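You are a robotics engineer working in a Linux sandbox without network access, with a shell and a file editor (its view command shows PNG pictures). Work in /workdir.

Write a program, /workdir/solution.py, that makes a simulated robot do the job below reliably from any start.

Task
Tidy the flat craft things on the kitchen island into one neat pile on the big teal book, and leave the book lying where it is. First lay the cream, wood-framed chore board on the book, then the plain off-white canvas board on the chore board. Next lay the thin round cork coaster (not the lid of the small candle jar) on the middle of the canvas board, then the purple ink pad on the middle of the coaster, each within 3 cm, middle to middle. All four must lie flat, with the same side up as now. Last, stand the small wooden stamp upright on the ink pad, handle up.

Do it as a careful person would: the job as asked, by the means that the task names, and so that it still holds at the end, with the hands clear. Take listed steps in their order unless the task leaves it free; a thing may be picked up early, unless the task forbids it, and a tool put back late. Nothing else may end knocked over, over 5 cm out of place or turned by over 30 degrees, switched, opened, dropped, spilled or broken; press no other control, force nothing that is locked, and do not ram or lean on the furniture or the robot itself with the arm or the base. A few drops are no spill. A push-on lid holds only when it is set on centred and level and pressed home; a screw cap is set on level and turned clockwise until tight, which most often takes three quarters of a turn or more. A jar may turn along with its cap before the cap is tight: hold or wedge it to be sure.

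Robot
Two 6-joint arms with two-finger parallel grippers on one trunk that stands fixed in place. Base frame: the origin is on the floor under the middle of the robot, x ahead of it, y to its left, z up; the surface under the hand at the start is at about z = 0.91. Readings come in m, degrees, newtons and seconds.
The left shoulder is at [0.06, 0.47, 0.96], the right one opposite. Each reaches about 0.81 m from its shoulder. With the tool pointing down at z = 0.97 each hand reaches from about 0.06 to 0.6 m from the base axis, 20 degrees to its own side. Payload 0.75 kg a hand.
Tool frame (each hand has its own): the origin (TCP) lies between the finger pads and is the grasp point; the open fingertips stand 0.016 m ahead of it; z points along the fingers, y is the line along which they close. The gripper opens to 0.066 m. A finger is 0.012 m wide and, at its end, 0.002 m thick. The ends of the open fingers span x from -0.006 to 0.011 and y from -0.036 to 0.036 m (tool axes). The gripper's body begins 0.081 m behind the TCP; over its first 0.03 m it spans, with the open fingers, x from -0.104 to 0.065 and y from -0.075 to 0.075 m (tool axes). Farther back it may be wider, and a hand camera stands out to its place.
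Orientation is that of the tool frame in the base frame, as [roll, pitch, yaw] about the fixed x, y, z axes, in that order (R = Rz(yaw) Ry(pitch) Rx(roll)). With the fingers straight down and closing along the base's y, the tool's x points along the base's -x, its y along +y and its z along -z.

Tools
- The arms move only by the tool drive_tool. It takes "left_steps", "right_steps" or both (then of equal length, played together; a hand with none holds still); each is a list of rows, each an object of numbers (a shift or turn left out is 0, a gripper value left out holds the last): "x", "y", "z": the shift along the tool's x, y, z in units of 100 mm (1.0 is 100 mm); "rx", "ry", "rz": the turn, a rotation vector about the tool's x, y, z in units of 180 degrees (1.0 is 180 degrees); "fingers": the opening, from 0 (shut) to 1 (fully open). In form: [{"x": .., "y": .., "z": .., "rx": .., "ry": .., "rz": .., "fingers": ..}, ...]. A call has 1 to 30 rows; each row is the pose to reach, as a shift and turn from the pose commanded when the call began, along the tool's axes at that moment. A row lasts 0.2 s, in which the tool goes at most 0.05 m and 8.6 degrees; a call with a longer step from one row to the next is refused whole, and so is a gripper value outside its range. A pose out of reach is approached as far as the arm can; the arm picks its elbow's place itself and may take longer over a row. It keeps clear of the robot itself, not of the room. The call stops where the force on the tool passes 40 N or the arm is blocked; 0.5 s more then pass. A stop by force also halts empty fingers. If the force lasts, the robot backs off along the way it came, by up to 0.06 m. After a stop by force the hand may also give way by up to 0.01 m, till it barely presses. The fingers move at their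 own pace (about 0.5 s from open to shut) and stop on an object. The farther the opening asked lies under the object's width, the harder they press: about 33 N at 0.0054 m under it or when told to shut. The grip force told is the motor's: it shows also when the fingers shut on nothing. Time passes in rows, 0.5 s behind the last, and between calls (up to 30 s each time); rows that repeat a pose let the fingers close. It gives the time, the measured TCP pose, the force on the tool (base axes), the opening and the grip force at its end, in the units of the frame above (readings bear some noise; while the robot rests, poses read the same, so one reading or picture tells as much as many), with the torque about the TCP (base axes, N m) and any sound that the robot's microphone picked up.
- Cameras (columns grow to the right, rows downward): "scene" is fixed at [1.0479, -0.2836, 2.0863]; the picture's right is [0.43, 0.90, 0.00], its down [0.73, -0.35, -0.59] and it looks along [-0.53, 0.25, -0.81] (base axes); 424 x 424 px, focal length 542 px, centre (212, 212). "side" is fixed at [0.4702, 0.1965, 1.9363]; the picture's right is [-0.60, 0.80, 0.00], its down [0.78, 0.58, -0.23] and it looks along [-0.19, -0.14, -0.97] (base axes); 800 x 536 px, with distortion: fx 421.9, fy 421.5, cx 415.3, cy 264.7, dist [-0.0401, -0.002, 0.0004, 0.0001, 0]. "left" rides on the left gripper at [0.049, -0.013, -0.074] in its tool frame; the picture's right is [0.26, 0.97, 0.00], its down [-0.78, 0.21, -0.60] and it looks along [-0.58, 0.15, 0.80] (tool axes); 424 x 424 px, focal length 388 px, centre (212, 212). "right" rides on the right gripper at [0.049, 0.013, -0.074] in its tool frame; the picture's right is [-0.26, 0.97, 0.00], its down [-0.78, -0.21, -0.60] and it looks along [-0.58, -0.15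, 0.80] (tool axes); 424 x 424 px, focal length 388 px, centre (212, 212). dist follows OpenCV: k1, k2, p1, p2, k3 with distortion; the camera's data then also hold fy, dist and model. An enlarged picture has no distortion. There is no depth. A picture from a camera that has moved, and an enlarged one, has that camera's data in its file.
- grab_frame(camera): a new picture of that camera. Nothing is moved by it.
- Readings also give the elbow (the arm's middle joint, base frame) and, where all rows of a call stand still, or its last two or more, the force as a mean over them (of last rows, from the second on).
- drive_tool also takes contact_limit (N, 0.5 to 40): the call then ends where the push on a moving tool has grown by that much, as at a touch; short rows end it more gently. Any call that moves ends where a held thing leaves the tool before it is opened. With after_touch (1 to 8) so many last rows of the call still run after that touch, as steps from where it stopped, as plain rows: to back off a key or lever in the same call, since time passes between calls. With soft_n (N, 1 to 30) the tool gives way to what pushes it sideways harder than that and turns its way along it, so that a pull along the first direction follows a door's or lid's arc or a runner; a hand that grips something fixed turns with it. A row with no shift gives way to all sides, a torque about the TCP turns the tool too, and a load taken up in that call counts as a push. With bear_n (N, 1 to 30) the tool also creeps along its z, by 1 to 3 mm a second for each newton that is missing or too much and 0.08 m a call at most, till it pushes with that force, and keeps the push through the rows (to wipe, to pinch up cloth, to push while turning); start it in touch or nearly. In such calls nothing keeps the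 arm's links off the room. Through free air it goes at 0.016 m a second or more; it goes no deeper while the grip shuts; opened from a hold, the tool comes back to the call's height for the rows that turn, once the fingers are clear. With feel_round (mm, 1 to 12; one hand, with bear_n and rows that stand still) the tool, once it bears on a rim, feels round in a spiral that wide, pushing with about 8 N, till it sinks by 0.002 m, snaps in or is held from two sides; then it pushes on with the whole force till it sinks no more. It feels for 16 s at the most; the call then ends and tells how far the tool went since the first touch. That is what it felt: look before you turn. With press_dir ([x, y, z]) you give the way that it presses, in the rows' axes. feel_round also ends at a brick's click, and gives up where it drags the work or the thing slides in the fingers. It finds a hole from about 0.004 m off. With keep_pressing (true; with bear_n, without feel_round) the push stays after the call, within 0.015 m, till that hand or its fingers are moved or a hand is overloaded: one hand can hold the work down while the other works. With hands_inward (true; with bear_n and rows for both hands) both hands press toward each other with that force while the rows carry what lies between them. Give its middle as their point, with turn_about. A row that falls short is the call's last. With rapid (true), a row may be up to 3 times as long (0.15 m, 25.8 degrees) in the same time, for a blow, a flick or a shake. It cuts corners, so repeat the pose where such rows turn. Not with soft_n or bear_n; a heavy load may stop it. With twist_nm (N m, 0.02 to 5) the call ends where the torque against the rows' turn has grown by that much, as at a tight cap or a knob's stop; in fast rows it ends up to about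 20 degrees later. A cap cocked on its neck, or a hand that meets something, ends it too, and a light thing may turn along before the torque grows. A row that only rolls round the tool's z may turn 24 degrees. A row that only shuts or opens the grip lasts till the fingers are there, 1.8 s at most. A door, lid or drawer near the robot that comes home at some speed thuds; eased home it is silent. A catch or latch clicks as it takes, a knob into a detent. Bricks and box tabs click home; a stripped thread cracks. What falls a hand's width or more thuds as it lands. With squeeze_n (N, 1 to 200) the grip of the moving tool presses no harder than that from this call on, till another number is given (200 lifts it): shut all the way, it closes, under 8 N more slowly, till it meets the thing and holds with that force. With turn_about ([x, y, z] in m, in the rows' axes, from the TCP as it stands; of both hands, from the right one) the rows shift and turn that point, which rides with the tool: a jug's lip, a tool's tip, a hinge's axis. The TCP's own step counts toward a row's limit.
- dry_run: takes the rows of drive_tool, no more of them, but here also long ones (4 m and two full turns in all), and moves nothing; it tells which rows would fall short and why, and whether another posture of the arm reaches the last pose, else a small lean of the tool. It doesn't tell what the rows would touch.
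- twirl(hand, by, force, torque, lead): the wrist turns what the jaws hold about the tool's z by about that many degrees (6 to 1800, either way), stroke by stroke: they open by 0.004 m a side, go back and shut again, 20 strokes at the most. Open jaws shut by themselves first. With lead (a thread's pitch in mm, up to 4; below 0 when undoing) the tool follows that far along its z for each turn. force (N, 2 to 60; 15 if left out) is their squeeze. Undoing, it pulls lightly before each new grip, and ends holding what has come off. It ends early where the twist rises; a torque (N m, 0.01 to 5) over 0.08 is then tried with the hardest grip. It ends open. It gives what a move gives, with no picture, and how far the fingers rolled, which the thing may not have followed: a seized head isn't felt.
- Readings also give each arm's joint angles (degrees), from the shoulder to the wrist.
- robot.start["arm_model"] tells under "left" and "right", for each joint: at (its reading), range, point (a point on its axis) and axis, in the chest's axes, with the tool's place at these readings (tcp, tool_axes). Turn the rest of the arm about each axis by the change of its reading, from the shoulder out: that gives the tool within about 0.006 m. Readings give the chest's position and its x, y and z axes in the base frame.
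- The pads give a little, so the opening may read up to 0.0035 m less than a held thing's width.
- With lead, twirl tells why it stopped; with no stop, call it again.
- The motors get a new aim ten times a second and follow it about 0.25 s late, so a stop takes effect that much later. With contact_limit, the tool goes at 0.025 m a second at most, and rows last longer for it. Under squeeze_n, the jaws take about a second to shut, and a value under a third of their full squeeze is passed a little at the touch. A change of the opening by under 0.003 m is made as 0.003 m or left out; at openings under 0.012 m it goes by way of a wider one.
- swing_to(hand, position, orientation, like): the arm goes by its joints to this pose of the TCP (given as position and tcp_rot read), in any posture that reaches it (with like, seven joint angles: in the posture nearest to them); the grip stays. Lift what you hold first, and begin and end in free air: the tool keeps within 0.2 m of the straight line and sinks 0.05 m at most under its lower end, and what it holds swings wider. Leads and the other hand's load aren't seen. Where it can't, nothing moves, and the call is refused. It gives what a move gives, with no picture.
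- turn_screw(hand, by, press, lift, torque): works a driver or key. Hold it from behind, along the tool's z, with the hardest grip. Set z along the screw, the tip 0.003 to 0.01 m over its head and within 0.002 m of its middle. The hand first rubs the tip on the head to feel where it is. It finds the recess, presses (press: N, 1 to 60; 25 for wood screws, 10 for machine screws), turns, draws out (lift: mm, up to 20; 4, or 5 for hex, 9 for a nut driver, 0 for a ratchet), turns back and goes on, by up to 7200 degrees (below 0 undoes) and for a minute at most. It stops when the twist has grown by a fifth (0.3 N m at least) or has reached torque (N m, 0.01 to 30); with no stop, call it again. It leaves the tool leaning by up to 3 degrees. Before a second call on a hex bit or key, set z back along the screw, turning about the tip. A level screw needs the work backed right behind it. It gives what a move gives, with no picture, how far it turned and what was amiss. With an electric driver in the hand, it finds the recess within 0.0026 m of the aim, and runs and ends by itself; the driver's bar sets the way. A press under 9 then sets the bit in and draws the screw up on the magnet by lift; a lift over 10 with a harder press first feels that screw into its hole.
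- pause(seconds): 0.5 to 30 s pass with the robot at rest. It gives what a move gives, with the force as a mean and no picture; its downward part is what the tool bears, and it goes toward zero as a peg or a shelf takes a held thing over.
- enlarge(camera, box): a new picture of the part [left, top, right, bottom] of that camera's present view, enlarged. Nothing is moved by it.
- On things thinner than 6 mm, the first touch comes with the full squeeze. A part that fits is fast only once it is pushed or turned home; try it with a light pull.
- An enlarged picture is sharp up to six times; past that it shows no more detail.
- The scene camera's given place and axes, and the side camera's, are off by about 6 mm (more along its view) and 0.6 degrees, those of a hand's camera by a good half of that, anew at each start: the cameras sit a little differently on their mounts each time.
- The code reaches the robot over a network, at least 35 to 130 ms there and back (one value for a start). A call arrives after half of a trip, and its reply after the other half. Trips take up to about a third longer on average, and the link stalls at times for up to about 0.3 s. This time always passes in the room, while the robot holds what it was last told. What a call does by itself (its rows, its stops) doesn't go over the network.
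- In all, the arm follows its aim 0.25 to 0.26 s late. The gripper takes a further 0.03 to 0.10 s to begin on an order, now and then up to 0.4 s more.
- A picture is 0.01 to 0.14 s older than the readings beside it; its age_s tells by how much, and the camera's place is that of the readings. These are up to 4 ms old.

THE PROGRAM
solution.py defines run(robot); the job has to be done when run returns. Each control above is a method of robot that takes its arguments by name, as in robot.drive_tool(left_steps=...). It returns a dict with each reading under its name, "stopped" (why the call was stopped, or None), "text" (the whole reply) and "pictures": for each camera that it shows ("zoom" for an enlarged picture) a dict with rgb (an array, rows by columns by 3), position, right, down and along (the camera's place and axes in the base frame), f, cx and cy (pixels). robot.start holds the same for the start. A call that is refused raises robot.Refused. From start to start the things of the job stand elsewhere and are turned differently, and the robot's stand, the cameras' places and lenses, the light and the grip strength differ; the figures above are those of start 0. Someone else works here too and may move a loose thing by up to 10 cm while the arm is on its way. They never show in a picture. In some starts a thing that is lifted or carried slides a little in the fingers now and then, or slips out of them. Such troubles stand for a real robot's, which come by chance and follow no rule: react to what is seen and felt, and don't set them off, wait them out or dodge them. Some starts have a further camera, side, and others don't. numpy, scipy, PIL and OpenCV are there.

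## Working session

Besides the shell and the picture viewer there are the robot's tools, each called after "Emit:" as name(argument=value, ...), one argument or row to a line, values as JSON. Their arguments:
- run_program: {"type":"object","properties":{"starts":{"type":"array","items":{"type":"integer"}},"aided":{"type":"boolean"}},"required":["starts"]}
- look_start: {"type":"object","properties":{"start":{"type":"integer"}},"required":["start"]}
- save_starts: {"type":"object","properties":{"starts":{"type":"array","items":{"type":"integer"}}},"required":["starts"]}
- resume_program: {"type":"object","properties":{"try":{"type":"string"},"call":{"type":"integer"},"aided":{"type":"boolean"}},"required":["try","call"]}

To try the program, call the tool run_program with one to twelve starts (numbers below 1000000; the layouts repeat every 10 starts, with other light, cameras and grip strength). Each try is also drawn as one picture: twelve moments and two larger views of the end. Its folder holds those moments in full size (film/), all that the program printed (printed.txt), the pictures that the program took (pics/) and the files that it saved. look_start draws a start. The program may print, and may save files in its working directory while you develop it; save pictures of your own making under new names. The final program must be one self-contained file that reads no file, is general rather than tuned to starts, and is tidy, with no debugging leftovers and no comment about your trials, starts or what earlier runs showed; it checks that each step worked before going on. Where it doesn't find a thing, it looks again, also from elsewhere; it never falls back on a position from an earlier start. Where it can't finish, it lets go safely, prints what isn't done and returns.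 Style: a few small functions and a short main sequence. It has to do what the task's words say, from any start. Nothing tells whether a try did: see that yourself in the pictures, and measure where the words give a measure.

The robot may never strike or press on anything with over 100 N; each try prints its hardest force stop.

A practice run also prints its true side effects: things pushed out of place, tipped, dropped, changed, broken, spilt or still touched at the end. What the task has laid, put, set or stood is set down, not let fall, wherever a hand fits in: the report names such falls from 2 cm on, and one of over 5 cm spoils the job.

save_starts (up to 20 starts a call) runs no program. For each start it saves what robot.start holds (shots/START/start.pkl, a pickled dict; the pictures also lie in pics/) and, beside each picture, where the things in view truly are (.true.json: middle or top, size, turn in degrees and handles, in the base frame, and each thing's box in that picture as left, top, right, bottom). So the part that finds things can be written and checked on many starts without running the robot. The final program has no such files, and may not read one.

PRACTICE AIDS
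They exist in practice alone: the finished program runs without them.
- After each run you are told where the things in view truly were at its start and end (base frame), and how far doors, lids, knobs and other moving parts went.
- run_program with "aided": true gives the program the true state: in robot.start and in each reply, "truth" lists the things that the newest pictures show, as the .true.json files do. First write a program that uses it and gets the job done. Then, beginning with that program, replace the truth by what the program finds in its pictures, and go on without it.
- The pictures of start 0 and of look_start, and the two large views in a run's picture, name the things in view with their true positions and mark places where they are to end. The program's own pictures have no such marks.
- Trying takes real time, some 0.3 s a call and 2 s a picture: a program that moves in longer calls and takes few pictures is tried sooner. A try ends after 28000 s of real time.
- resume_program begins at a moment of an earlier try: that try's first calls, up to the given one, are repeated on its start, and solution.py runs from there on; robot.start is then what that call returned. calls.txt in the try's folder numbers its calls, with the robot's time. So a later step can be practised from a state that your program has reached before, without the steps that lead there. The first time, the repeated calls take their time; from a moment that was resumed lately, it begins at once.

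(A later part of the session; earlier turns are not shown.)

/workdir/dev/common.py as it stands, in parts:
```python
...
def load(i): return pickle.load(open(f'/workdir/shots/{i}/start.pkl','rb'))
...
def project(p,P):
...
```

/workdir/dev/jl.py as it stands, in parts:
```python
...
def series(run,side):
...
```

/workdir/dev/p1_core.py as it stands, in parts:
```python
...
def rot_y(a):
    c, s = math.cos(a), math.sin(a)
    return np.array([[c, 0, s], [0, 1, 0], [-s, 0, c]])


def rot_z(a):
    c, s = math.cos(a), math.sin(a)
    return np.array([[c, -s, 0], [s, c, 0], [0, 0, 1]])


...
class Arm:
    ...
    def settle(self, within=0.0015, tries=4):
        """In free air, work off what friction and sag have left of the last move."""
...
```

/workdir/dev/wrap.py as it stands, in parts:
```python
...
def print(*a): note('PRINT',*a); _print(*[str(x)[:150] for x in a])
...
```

```bash
cd /workdir
cat > dev/lagfit2.py <<'E'
import sys,glob; sys.path.insert(0,'/workdir/dev')
from jl import *
np.set_printoptions(precision=2)
def levers(q):
    a=q; up=S.rot_y(a[1]); fo=up@S.rot_y(a[2]); m=fo@S.rot_z(a[3]); ax=m@S.rot_y(a[4])
    e=up@[0.06,0,0.3]; w=e+0.3*fo[:,2]; h=w+0.1*ax[:,2]; g=np.array([0,0,-1.])
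    return np.array([0,h[0],h[0]-e[0],fo[:,2]@np.cross(h-w,g),m[:,1]@np.cross(h-w,g),0])
rows=[]
for run in sorted(glob.glob('runs/00[345]_start*')):
    if run.startswith('runs/003'): continue
    for side in('left','right'):
        for e in series(run,side):
            qs=[e['qc0']]+e['qs']; d=np.degrees(qs[-1]-qs[-2]) if len(qs)<3 else np.degrees(qs[-1]-qs[-3])
            tip=None
            if e['F'][2]>8 or (e['w']<0.02 and abs(e['F'][0])>10 and e['name']!='swing_to' and e['F'][2]>0): continue
            dq=np.degrees(e['q']-e['q0'])
            rows.append((run,np.where((np.abs(d)>0.7)&(np.abs(dq)>2),np.sign(d),0),np.degrees(e['q']-qs[-1]),levers(e['q']),e['name']))
D=np.array([r[1] for r in rows]); L=np.array([r[2] for r in rows]); V=np.array([r[3] for r in rows]); drv=np.array([r[4]!='swing_to' for r in rows])
for j in range(6):
    for s in(1,-1):
      for nm,sel in(('drive',drv),('swing',~drv)):
        m=(D[:,j]==s)&sel; A=np.c_[np.ones(m.sum()),V[m,j]]; c=np.linalg.lstsq(A,L[m,j],rcond=None)[0]
        print(j,s,nm,m.sum(),c,'sd',np.std(L[m,j]-A@c).round(2),'raw',L[m,j].mean().round(2),L[m,j].std().round(2),'lever',V[m,j].min().round(2),V[m,j].max().round(2))
E
python3 dev/lagfit2.py; python3 - <<'E'
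import sys; sys.path.insert(0,'dev')
from common import *
import glob
W=Image.new('RGB',(1600,400)); k=0
for run,name in(('runs/003_start3','chore stamp'),('runs/003_start8','chore stamp'),('runs/003_start8','ink pad')):
    start,log=pickle.load(open(run+'/log.pkl','rb')); o=[t for t in start['truth'] if t['name']==name][0]; c=[]
    for e in log:
        if e[0]=='grab':
            p=e[3]['pictures'][e[1]]; uv=project(p,o['centre']); d=(o['centre']-p['position'])@p['along']
            if d>0 and (uv>70).all() and (uv<354).all(): c.append((d,uv,p))
    c.sort(key=lambda x:x[0])
    for d,uv,p in c[:2 if k==1 else 1]:
        W.paste(Image.fromarray(p['rgb']).crop((uv[0]-80,uv[1]-80,uv[0]+80,uv[1]+80)).resize((400,400),Image.LANCZOS),(400*k,0)); k+=1
W.save('dev/o.png')
E
```

```text
0 1 drive 27 [-0.24  0.  ] sd 0.16 raw -0.24 0.16 lever 0.0 0.0
0 1 swing 51 [-0.23  0.  ] sd 0.09 raw -0.23 0.09 lever 0.0 0.0
0 -1 drive 31 [0.18 0.  ] sd 0.12 raw 0.18 0.12 lever 0.0 0.0
0 -1 swing 40 [0.23 0.  ] sd 0.13 raw 0.23 0.13 lever 0.0 0.0
1 1 drive 60 [-0.7   2.48] sd 0.32 raw 0.33 0.38 lever 0.2 0.56
1 1 swing 49 [-0.24  1.13] sd 0.12 raw 0.26 0.15 lever 0.2 0.5
1 -1 drive 40 [0.38 4.33] sd 0.23 raw 2.03 0.49 lever 0.2 0.55
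1 -1 swing 37 [-0.25  6.22] sd 0.24 raw 1.69 0.55 lever 0.18 0.4
2 1 drive 57 [-0.36  0.25] sd 0.31 raw -0.29 0.31 lever 0.07 0.34
2 1 swing 40 [-0.44  0.61] sd 0.21 raw -0.27 0.21 lever 0.16 0.34
2 -1 drive 97 [0.85 0.15] sd 0.36 raw 0.89 0.36 lever 0.19 0.35
2 -1 swing 48 [0.52 0.82] sd 0.25 raw 0.78 0.25 lever 0.27 0.37
3 1 drive 25 [-0.22  3.77] sd 0.24 raw 0.02 0.28 lever -0.07 0.09
3 1 swing 30 [-0.28  8.87] sd 0.22 raw -0.31 0.27 lever -0.01 0.07
3 -1 drive 21 [0.38 2.33] sd 0.23 raw 0.43 0.26 lever -0.07 0.08
3 -1 swing 25 [0.16 6.73] sd 0.13 raw 0.51 0.21 lever 0.0 0.08
4 1 drive 83 [-0.31  1.68] sd 0.22 raw -0.31 0.23 lever -0.07 0.09
4 1 swing 17 [-0.24  2.21] sd 0.13 raw -0.27 0.15 lever -0.08 0.01
4 -1 drive 72 [0.41 3.6 ] sd 0.26 raw 0.33 0.29 lever -0.09 0.06
4 -1 swing 60 [0.35 2.02] sd 0.19 raw 0.39 0.2 lever -0.06 0.08
5 1 drive 40 [-0.35  0.  ] sd 0.24 raw -0.35 0.24 lever 0.0 0.0
5 1 swing 51 [-0.23  0.  ] sd 0.17 raw -0.23 0.17 lever 0.0 0.0
5 -1 drive 43 [0.12 0.  ] sd 0.29 raw 0.12 0.29 lever 0.0 0.0
5 -1 swing 44 [0.27 0.  ] sd 0.18 raw 0.27 0.18 lever 0.0 0.0
```

View /workdir/dev/o.png

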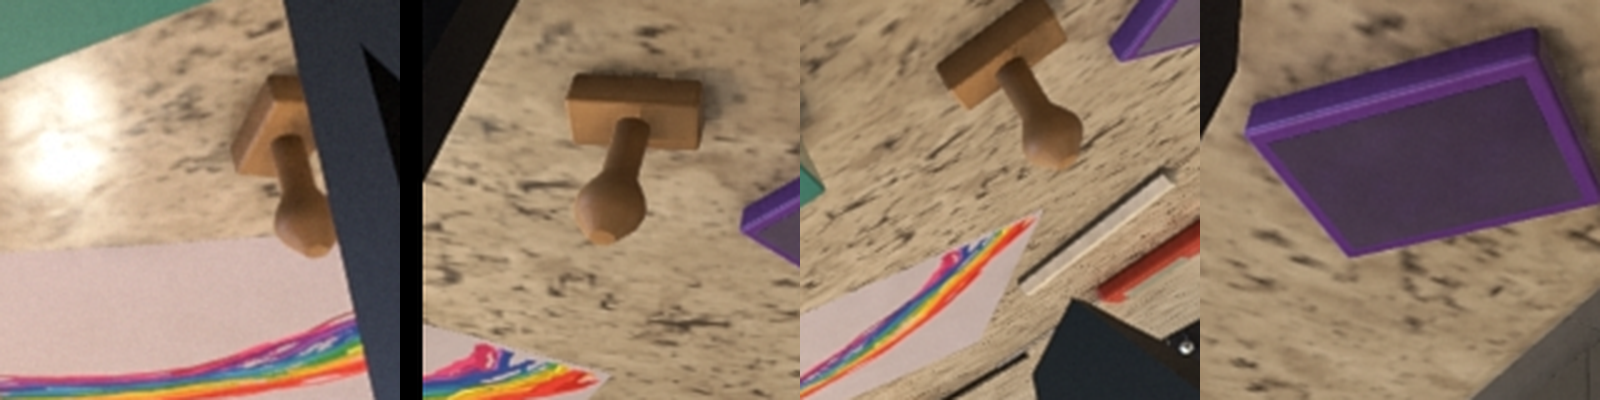

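```bash
cd /workdir && ls -la . dev runs && wc -l dev/*.py
```

```text
.:
total 64
drwxr-xr-x  7 agent agent  4096 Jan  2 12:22 .
drwxr-xr-x 22 root  root   4096 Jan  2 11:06 ..
drwxr-xr-x  2 agent agent  4096 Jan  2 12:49 dev
drwxr-xr-x  2 agent agent  4096 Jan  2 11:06 pics
drwxr-xr-x 12 agent agent  4096 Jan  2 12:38 runs
drwxr-xr-x 22 agent agent  4096 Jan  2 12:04 shots
-rw-r--r--  1 agent agent 30397 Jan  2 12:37 solution.py
drwxr-xr-x  3 agent agent  4096 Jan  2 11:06 start0

dev:
total 6572
drwxr-xr-x 2 agent agent    4096 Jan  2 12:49 .
drwxr-xr-x 7 agent agent    4096 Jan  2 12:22 ..
-rw-r--r-- 1 agent agent    2568 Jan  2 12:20 ba.py
-rw-r--r-- 1 agent agent    1540 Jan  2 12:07 camerr.py
-rw-r--r-- 1 agent agent    1449 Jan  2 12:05 common.py
-rw-r--r-- 1 agent agent    1424 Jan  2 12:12 exp1.py
-rw-r--r-- 1 agent agent    3117 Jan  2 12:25 exp2.py
-rw-r--r-- 1 agent agent     518 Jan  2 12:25 exp2b.py
-rw-r--r-- 1 agent agent     697 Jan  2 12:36 exp3.py
-rw-r--r-- 1 agent agent    2542 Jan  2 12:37 exp3b.py
-rw-r--r-- 1 agent agent    1421 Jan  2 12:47 jl.py
-rw-r--r-- 1 agent agent    1445 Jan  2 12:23 lagfit.py
-rw-r--r-- 1 agent agent    1478 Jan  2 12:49 lagfit2.py
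-rw-r--r-- 1 agent agent    4835 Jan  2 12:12 lib0.py
-rw-r--r-- 1 agent agent    3386 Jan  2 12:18 loc.py
-rw-r--r-- 1 agent agent  611201 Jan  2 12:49 o.png
-rw-r--r-- 1 agent agent     270 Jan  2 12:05 o1.py
-rw-r--r-- 1 agent agent   10887 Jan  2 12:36 p1_core.py
-rw-r--r-- 1 agent agent    3175 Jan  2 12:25 p2_calib.py
-rw-r--r-- 1 agent agent    2318 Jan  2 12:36 p3_things.py
-rw-r--r-- 1 agent agent    6530 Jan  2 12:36 p5_flat.py
-rw-r--r-- 1 agent agent 2957959 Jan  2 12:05 scenes0.png
-rw-r--r-- 1 agent agent 3037994 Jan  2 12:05 scenes10.png
-rw-r--r-- 1 agent agent     435 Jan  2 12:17 sheet.py
-rw-r--r-- 1 agent agent     878 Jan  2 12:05 summ.py
-rw-r--r-- 1 agent agent    1127 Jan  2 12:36 t_plan.py
-rw-r--r-- 1 agent agent    1129 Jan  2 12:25 wrap.py

runs:
total 48
drwxr-xr-x 12 agent agent 4096 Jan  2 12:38 .
drwxr-xr-x  7 agent agent 4096 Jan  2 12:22 ..
drwxr-xr-x  4 agent agent 4096 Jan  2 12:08 002_start0
drwxr-xr-x  4 agent agent 4096 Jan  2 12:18 003_start0
drwxr-xr-x  4 agent agent 4096 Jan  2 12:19 003_start3
drwxr-xr-x  4 agent agent 4096 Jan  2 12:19 003_start8
drwxr-xr-x  4 agent agent 4096 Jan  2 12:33 004_start3
drwxr-xr-x  4 agent agent 4096 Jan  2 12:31 004_start9
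drwxr-xr-x  4 agent agent 4096 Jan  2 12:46 005_start1
drwxr-xr-x  4 agent agent 4096 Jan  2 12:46 005_start2
drwxr-xr-x  4 agent agent 4096 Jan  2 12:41 005_start6
drwxr-xr-x  4 agent agent 4096 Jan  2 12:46 005_start9
   42 dev/ba.py
   31 dev/camerr.py
   27 dev/common.py
   19 dev/exp1.py
   44 dev/exp2.py
    9 dev/exp2b.py
    9 dev/exp3.py
   43 dev/exp3b.py
   22 dev/jl.py
   21 dev/lagfit.py
   23 dev/lagfit2.py
   85 dev/lib0.py
   59 dev/loc.py
    8 dev/o1.py
  260 dev/p1_core.py
   60 dev/p2_calib.py
   64 dev/p3_things.py
  118 dev/p5_flat.py
    8 dev/sheet.py
   15 dev/summ.py
   13 dev/t_plan.py
   28 dev/wrap.py
 1008 total
```

```bash
cd /workdir && cat dev/p1_core.py dev/p2_calib.py dev/p3_things.py
```

```text
import itertools
import math

import cv2
import numpy as np
from scipy.optimize import least_squares
from scipy.spatial.transform import Rotation

TOP = 0.91              # height of the island's top
TIP = 0.016             # from the TCP to the fingertips
OPEN = 0.066            # the gripper's widest opening
UP = np.array([0.0, 0.0, 1.0])


class Trouble(Exception):
    """A step could not be done as planned."""


# ---------------------------------------------------------------- geometry

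def rot_y(a):
    c, s = math.cos(a), math.sin(a)
    return np.array([[c, 0, s], [0, 1, 0], [-s, 0, c]])


def rot_z(a):
    c, s = math.cos(a), math.sin(a)
    return np.array([[c, -s, 0], [s, c, 0], [0, 0, 1]])


def turn(vector):
    return cv2.Rodrigues(np.array(vector, float))[0]


def turn_of(matrix):
    return Rotation.from_matrix(matrix).as_rotvec()


def pose(position, axes=np.eye(3)):
    out = np.eye(4)
    out[:3, :3], out[:3, 3] = axes, position
    return out


def shifted(frame, by):
    return pose(frame[:3, 3] + by, frame[:3, :3])


def nudged(frame, change):
    """The frame turned about its own origin by change[:3] and shifted by change[3:]."""
    return pose(frame[:3, 3] + change[3:], turn(change[:3]) @ frame[:3, :3])


def apply(frame, points):
    return np.asarray(points) @ frame[:3, :3].T + frame[:3, 3]


def wrap(angle, period=2 * math.pi):
    return (angle + period / 2) % period - period / 2


def heading(angle):
    return np.array([math.cos(angle), math.sin(angle), 0.0])


def tool_axes(yaw, dip, roll=0.0):
    """Fingers along yaw and dip below the level; at roll 0 they close along a level line."""
    return rot_z(yaw) @ rot_y(math.pi / 2 + dip) @ rot_z(roll)


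def tip_pose(point, axes):
    """The tool's pose that puts the middle of the fingertips at the point."""
    return pose(point - TIP * axes[:, 2], axes)


def line(start, end, step=0.025):
    """Evenly spaced poses after start, up to and including end."""
    shift, twist = end[:3, 3] - start[:3, 3], turn_of(end[:3, :3] @ start[:3, :3].T)
    count = max(1, math.ceil(np.linalg.norm(shift) / step), math.ceil(np.linalg.norm(twist) / (4 * step)))
    return [nudged(start, np.r_[twist, shift] * k / count) for k in range(1, count + 1)]


def route(poses, step=0.025):
    return [p for a, b in zip(poses, poses[1:]) for p in line(a, b, step)]


# ---------------------------------------------------------------- arms

class Arm:
    """One arm, steered by the true pose of its tool despite joint offsets and friction."""

    JOINTS = [0, 1, 3, 4, 5, 6]
    UPPER, FORE, HAND = np.array([0.06, 0.0, 0.3]), 0.3, 0.2

    def __init__(self, robot, side):
        model = robot.start["arm_model"][side]
        self.robot, self.side = robot, side
        self.inward = -1 if side == "left" else 1
        self.mirror = np.array([self.inward, 1, 1, self.inward, 1, self.inward])
        self.shoulder = np.add(model["point"][1], robot.start["chest position"])
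        self.limits = np.radians(model["range"])[self.JOINTS]
        self.offset = np.zeros(6)           # true joint angles less the read ones
        self.mount = np.eye(4)              # the hand camera's true pose in its given one
        # Friction leaves a joint this far from its aim when it has turned up / down.
        self.band = np.radians([[-0.2, 0.15, -0.2, -0.12, -0.37, -0.35], [0.28, 1.7, 1.0, 0.5, 0.4, 0.3]])
        self.read(robot.start)
        self.aim, self.goal = self.q.copy(), self.q.copy()

    def forward(self, q):
        a = q * self.mirror
        upper = rot_z(a[0]) @ rot_y(a[1])
        fore = upper @ rot_y(a[2])
        axes = fore @ rot_z(a[3]) @ rot_y(a[4]) @ rot_z(a[5])
        return pose(self.shoulder + upper @ self.UPPER + self.FORE * fore[:, 2] + self.HAND * axes[:, 2], axes)

    def postures(self, frame):
        """The joint angles, with the wrist bent either way, that truly reach this pose."""
        x, y, z = frame[:3, 3] - self.HAND * frame[:3, 2] - self.shoulder
        upper, span = np.linalg.norm(self.UPPER), math.hypot(x, y, z)
        bend = (span ** 2 - upper ** 2 - self.FORE ** 2) / (2 * upper * self.FORE)
        if abs(bend) > 0.985:
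            return []
        bend, crook = math.acos(bend), math.atan2(self.UPPER[0], self.UPPER[2])
        lean = math.acos(z / span) - math.atan2(self.FORE * math.sin(bend), upper + self.FORE * math.cos(bend))
        waist = math.atan2(y, x)
        w = (rot_z(waist) @ rot_y(lean + bend)).T @ frame[:3, :3]
        a = np.array([waist, lean - crook, bend + crook,
                      math.atan2(w[1, 2], w[0, 2]), math.acos(np.clip(w[2, 2], -1, 1)), math.atan2(w[2, 1], -w[2, 0])])
        flipped = a * [1, 1, 1, 1, -1, 1] + [0, 0, 0, math.pi, 0, math.pi]
        both = [wrap(b * self.mirror - self.offset) for b in (a, flipped)]
        return [q for q in both if np.all((q > self.limits[:, 0] + 0.05) & (q < self.limits[:, 1] - 0.05))]

    def track(self, poses, q):
        """The joint angles along the poses, starting near q; None where the arm can't follow."""
        out = []
        for frame in poses:
            near = [p for p in self.postures(frame) if np.abs(p - q).max() < 0.6]
            if not near:
                return None
            q = near[0]
            out.append(q)
        return out

    def true_pose(self, q):
        return self.forward(q + self.offset)

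    @property
    def tool(self):
        return self.true_pose(self.q)

    def read(self, reply):
        self.q = np.radians(reply[self.side + "_joint angles"])[self.JOINTS]
        self.width = reply[self.side + "_grip_width"]

    def drive(self, aims, fingers=None, **options):
        """Command these joint angles one after the other; tells why the robot stopped, if it did."""
        fingers = fingers if np.ndim(fingers) else [fingers] * len(aims)
        rows, last = [], self.aim
        for aim, opening in zip(aims, fingers):
            rows += [(frame, opening) for frame in line(self.forward(last), self.forward(aim), 0.036)]
            last = aim
        base = self.forward(self.aim)
        for first in range(0, len(rows), 30):
            part = rows[first:first + 30]
            steps = [tool_row(base, frame, opening) for frame, opening in part]
            reply = self.robot.drive_tool(**{self.side + "_steps": steps}, **options)
            self.read(reply)
            if reply["stopped"]:
                self.aim, self.goal = self.q - self.band.mean(0), self.q.copy()
                return reply["stopped"]
            base = part[-1][0]
        self.aim = last
        return None

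    def follow(self, poses, fingers=None, **options):
        """Take the tool through the poses, aiming ahead of each joint by its friction."""
        goals = self.track(poses, self.goal)
        if goals is None:
            raise Trouble(f"the {self.side} arm can't follow its path")
        lag, aims = self.goal - self.aim, []
        for goal in goals:
            lag = np.clip(lag - 4 * (goal - self.goal), *self.band)
            aims.append(goal - lag)
            self.goal = goal
        stopped = self.drive(aims, fingers, **options)
        if stopped:
            raise Trouble(f"the {self.side} arm {stopped}")

    def move(self, *poses, step=0.025, fingers=None):
        self.follow(route([self.true_pose(self.goal), *poses], step), fingers)

    def settle(self, within=0.0015, tries=4):
        """In free air, work off what friction and sag have left of the last move."""
        for _ in range(tries):
            if np.linalg.norm((self.tool - self.true_pose(self.goal))[:3, 3]) < within:
                return
            before, miss, lag = self.q, self.goal - self.q, self.q - self.aim
            lag = np.where(miss > 0, np.minimum(lag, self.band[0]), np.maximum(lag, self.band[1]))
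            self.drive([np.where(np.abs(miss) > 0.002, self.goal - lag, self.aim)] * 2)
            moved, lag = self.q - before, self.q - self.aim
            self.band = np.where([moved > 0.003, moved < -0.003], lag, self.band)
            self.band = np.sort(self.band, axis=0)

    def swing(self, q):
        """Go to these joint angles by the joints."""
        aim = q - np.clip(self.band.mean(0) - 4 * (q - self.q), *self.band)
        frame = self.forward(aim)
        try:
            self.read(self.robot.swing_to(
                hand=self.side, position=frame[:3, 3].tolist(), like=np.insert(np.degrees(aim), 2, 0).tolist(),
                orientation=Rotation.from_matrix(frame[:3, :3]).as_euler("xyz", degrees=True).tolist()))
        except self.robot.Refused as refusal:
            raise Trouble(f"the {self.side} arm can't swing there: {refusal}") from refusal
        self.aim, self.goal = aim, q

    def grip(self, opening, **options):
        self.drive([self.aim] * 2, opening, **options)


def tool_row(base, frame, opening):
    step = np.linalg.inv(base) @ frame
    row = dict(zip(("x", "y", "z", "rx", "ry", "rz"), np.r_[step[:3, 3] * 10, turn_of(step[:3, :3]) / math.pi].tolist()))
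    return row if opening is None else dict(row, fingers=float(opening))


# ---------------------------------------------------------------- cameras

class View:
    """A picture and the pose of the camera that took it."""

    def __init__(self, picture, correction=np.eye(4)):
        axes = Rotation.from_matrix(np.array([picture[k] for k in ("right", "down", "along")]).T).as_matrix()
        self.given = pose(picture["position"], axes)
        self.frame = self.given @ correction
        self.rgb, self.focal = picture["rgb"], picture["f"]
        self.centre = np.array([picture["cx"], picture["cy"]])

    def project(self, points, frame=None):
        frame = self.frame if frame is None else frame
        local = (points - frame[:3, 3]) @ frame[:3, :3]
        return self.focal * local[..., :2] / np.maximum(local[..., 2:], 1e-3) + self.centre

    def ground(self, pixels, height, frame=None):
        """Where the rays through the pixels meet the level at this height."""
        frame = self.frame if frame is None else frame
        rays = np.c_[(pixels - self.centre) / self.focal, np.ones(len(pixels))] @ frame[:3, :3].T
        return frame[:3, 3] + rays * (height - frame[2, 3]) / rays[:, 2:]

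    def sample(self, points):
        """The colours seen at a grid of points, and which of the points are in the picture."""
        pixels = self.project(points).astype(np.float32)
        inside = np.all((pixels > 2) & (pixels < np.subtract(self.rgb.shape[1::-1], 2)), axis=-1)
        pixels = np.clip(pixels - 0.5, -1, 2000)
        return cv2.remap(self.rgb.astype(np.float32), pixels, None, cv2.INTER_LINEAR, borderMode=cv2.BORDER_REPLICATE), inside


def level_grid(low, high, height, cell):
    xs, ys = (np.arange(a, b, cell) for a, b in zip(low, high))
    return np.stack(np.broadcast_arrays(xs[:, None], ys[None, :], height), axis=-1)


# ---------------------------------------------------------------- calibration

def speckles(view, blocked):
    """Features of the granite pattern as seen from above: their places and descriptors."""
    cell = 0.001
    grid = level_grid((0.24, -0.45), (0.9, 0.5), TOP, cell)
    colours, usable = view.sample(grid)
    grey = colours.mean(-1)
    pattern = cv2.GaussianBlur(grey, (0, 0), 1.2) / (cv2.GaussianBlur(grey, (0, 0), 10) + 10)
    usable &= np.linalg.norm(grid - view.frame[:3, 3], axis=-1) < 3 * (view.frame[2, 3] - TOP)
    usable = usable.astype(np.uint8)
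    for outline in blocked:
        cv2.fillConvexPoly(usable, np.int32((outline - grid[0, 0])[:, 1::-1] / cell), 0)
    image = np.clip(350 * pattern - 200, 0, 255).astype(np.uint8)
    keys, descriptors = cv2.SIFT_create(contrastThreshold=0.02).detectAndCompute(image, cv2.erode(usable, np.ones((11, 11))))
    if not keys:
        return np.zeros((0, 3)), np.zeros((0, 128), np.float32)
    return grid[0, 0] + np.array([(key.pt[1] * cell, key.pt[0] * cell, 0) for key in keys]), descriptors


def match_speckles(view, chart, within):
    """Pairs of a place in the chart and the pixel of the view that shows it."""
    (places, descriptors), (seen, described) = chart, speckles(view, [])
    if min(len(seen), len(places)) < 20:
        return None
    near = (np.linalg.norm(seen[:, None, :2] - places[None, :, :2], axis=-1) < within).astype(np.uint8)
    pairs = np.array([(m[0].queryIdx, m[0].trainIdx) for m in cv2.BFMatcher().knnMatch(described, descriptors, 2, mask=near)
                      if len(m) == 2 and m[0].distance < 0.8 * m[1].distance])
    if len(pairs) < 20:
        return None
    places, pixels = places[pairs[:, 1]], view.project(seen[pairs[:, 0]])
    good = cv2.findHomography(places[:, :2] * 1000, pixels, cv2.RANSAC, 2.0)[1].ravel() > 0
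    if good.sum() < 20:
        return None
    keep = np.flatnonzero(good)[np.linspace(0, good.sum() - 1, min(80, good.sum())).astype(int)]
    return places[keep], pixels[keep]


def calibrate(scene, arms, sightings):
    """Fit joint offsets and camera mounts so that all cameras agree on the granite pattern.

    Returns the scene camera's correction; scene is the view whose given pose made the chart."""
    spread = np.r_[[0.01] * 3, [0.006] * 3, np.tile([0.03, 0.02, 0.02] + [0.07] * 3 + [0.006] * 3 + [0.003] * 3, len(arms))]
    part = {arm: slice(6 + 12 * k, 18 + 12 * k) for k, arm in enumerate(arms)}

    def misses(x):
        x, out = x * spread, [x]
        for arm, q, view, places, pixels in sightings:
            offset, mount = np.split(x[part[arm]], 2)
            camera = arm.forward(q + offset) @ np.linalg.inv(arm.forward(q)) @ view.given @ nudged(np.eye(4), mount)
            points = scene.ground(scene.project(places, scene.given), TOP, scene.given @ nudged(np.eye(4), x[:6]))
            out.append(0.3 * (view.project(points, camera) - pixels).ravel())
        return np.concatenate(out)

    x = least_squares(misses, np.zeros(len(spread))).x * spread
    for arm in arms:
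        arm.offset, arm.mount = x[part[arm]][:6], nudged(np.eye(4), x[part[arm]][6:])
    return nudged(np.eye(4), x[:6])


# ---------------------------------------------------------------- things

SIZES = {                       # length, width and height
    "book": (0.27, 0.17, 0.028),
    "chore board": (0.2, 0.14, 0.006),
    "canvas board": (0.21, 0.148, 0.004),
    "coaster": (0.096, 0.096, 0.006),
    "ink pad": (0.08, 0.056, 0.012),
    "stamp": (0.044, 0.024, 0.058),
    "candle": (0.067, 0.067, 0.068),
}
ROUND = ("coaster", "candle")


class Thing:
    """A box or a disc; its frame sits in its middle, with x along its length."""

    def __init__(self, name, frame, size=None):
        self.name, self.frame = name, frame
        self.half = np.array(SIZES[name] if size is None else size) / 2
        self.round = name in ROUND

    def at(self, frame):
        return Thing(self.name, frame, 2 * self.half)

    @property
    def centre(self):
        return self.frame[:3, 3]

    @property
    def yaw(self):
        return math.atan2(self.frame[1, 0], self.frame[0, 0])

    @property
    def top(self):
        return self.centre[2] + self.half[2]

    def rim(self, per_side=8):
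        """Points round the top face and their outward normals, in the thing's own frame."""
        if self.round:
            normals = np.array([heading(a) for a in np.linspace(0, 2 * math.pi, 4 * per_side, endpoint=False)])
            return (normals + UP) * self.half, normals
        normals = np.repeat([heading(k * math.pi / 2) for k in range(4)], per_side, axis=0)
        along = np.cross(UP, normals) * np.tile(np.linspace(-1, 1, per_side), 4)[:, None]
        return (normals + along + UP) * self.half, normals

    def outline(self, margin=0.0):
        points, _ = self.rim()
        return apply(self.frame, points * (self.half + [margin, margin, 0]) / self.half)

    def radius(self, yaw):
        """How far it is from the middle to the rim in this direction."""
        if self.round:
            return self.half[0]
        return 1 / np.max(np.abs(heading(yaw - self.yaw)) / self.half)

    def distance(self, points):
        """The least distance of the points from the thing; below 0 if one is inside."""
        local = np.abs((points - self.centre) @ self.frame[:3, :3])
        if self.round:
            local[:, :2] = np.hypot(local[:, :1], local[:, 1:2])
        return (local - self.half).max(1).min()
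```

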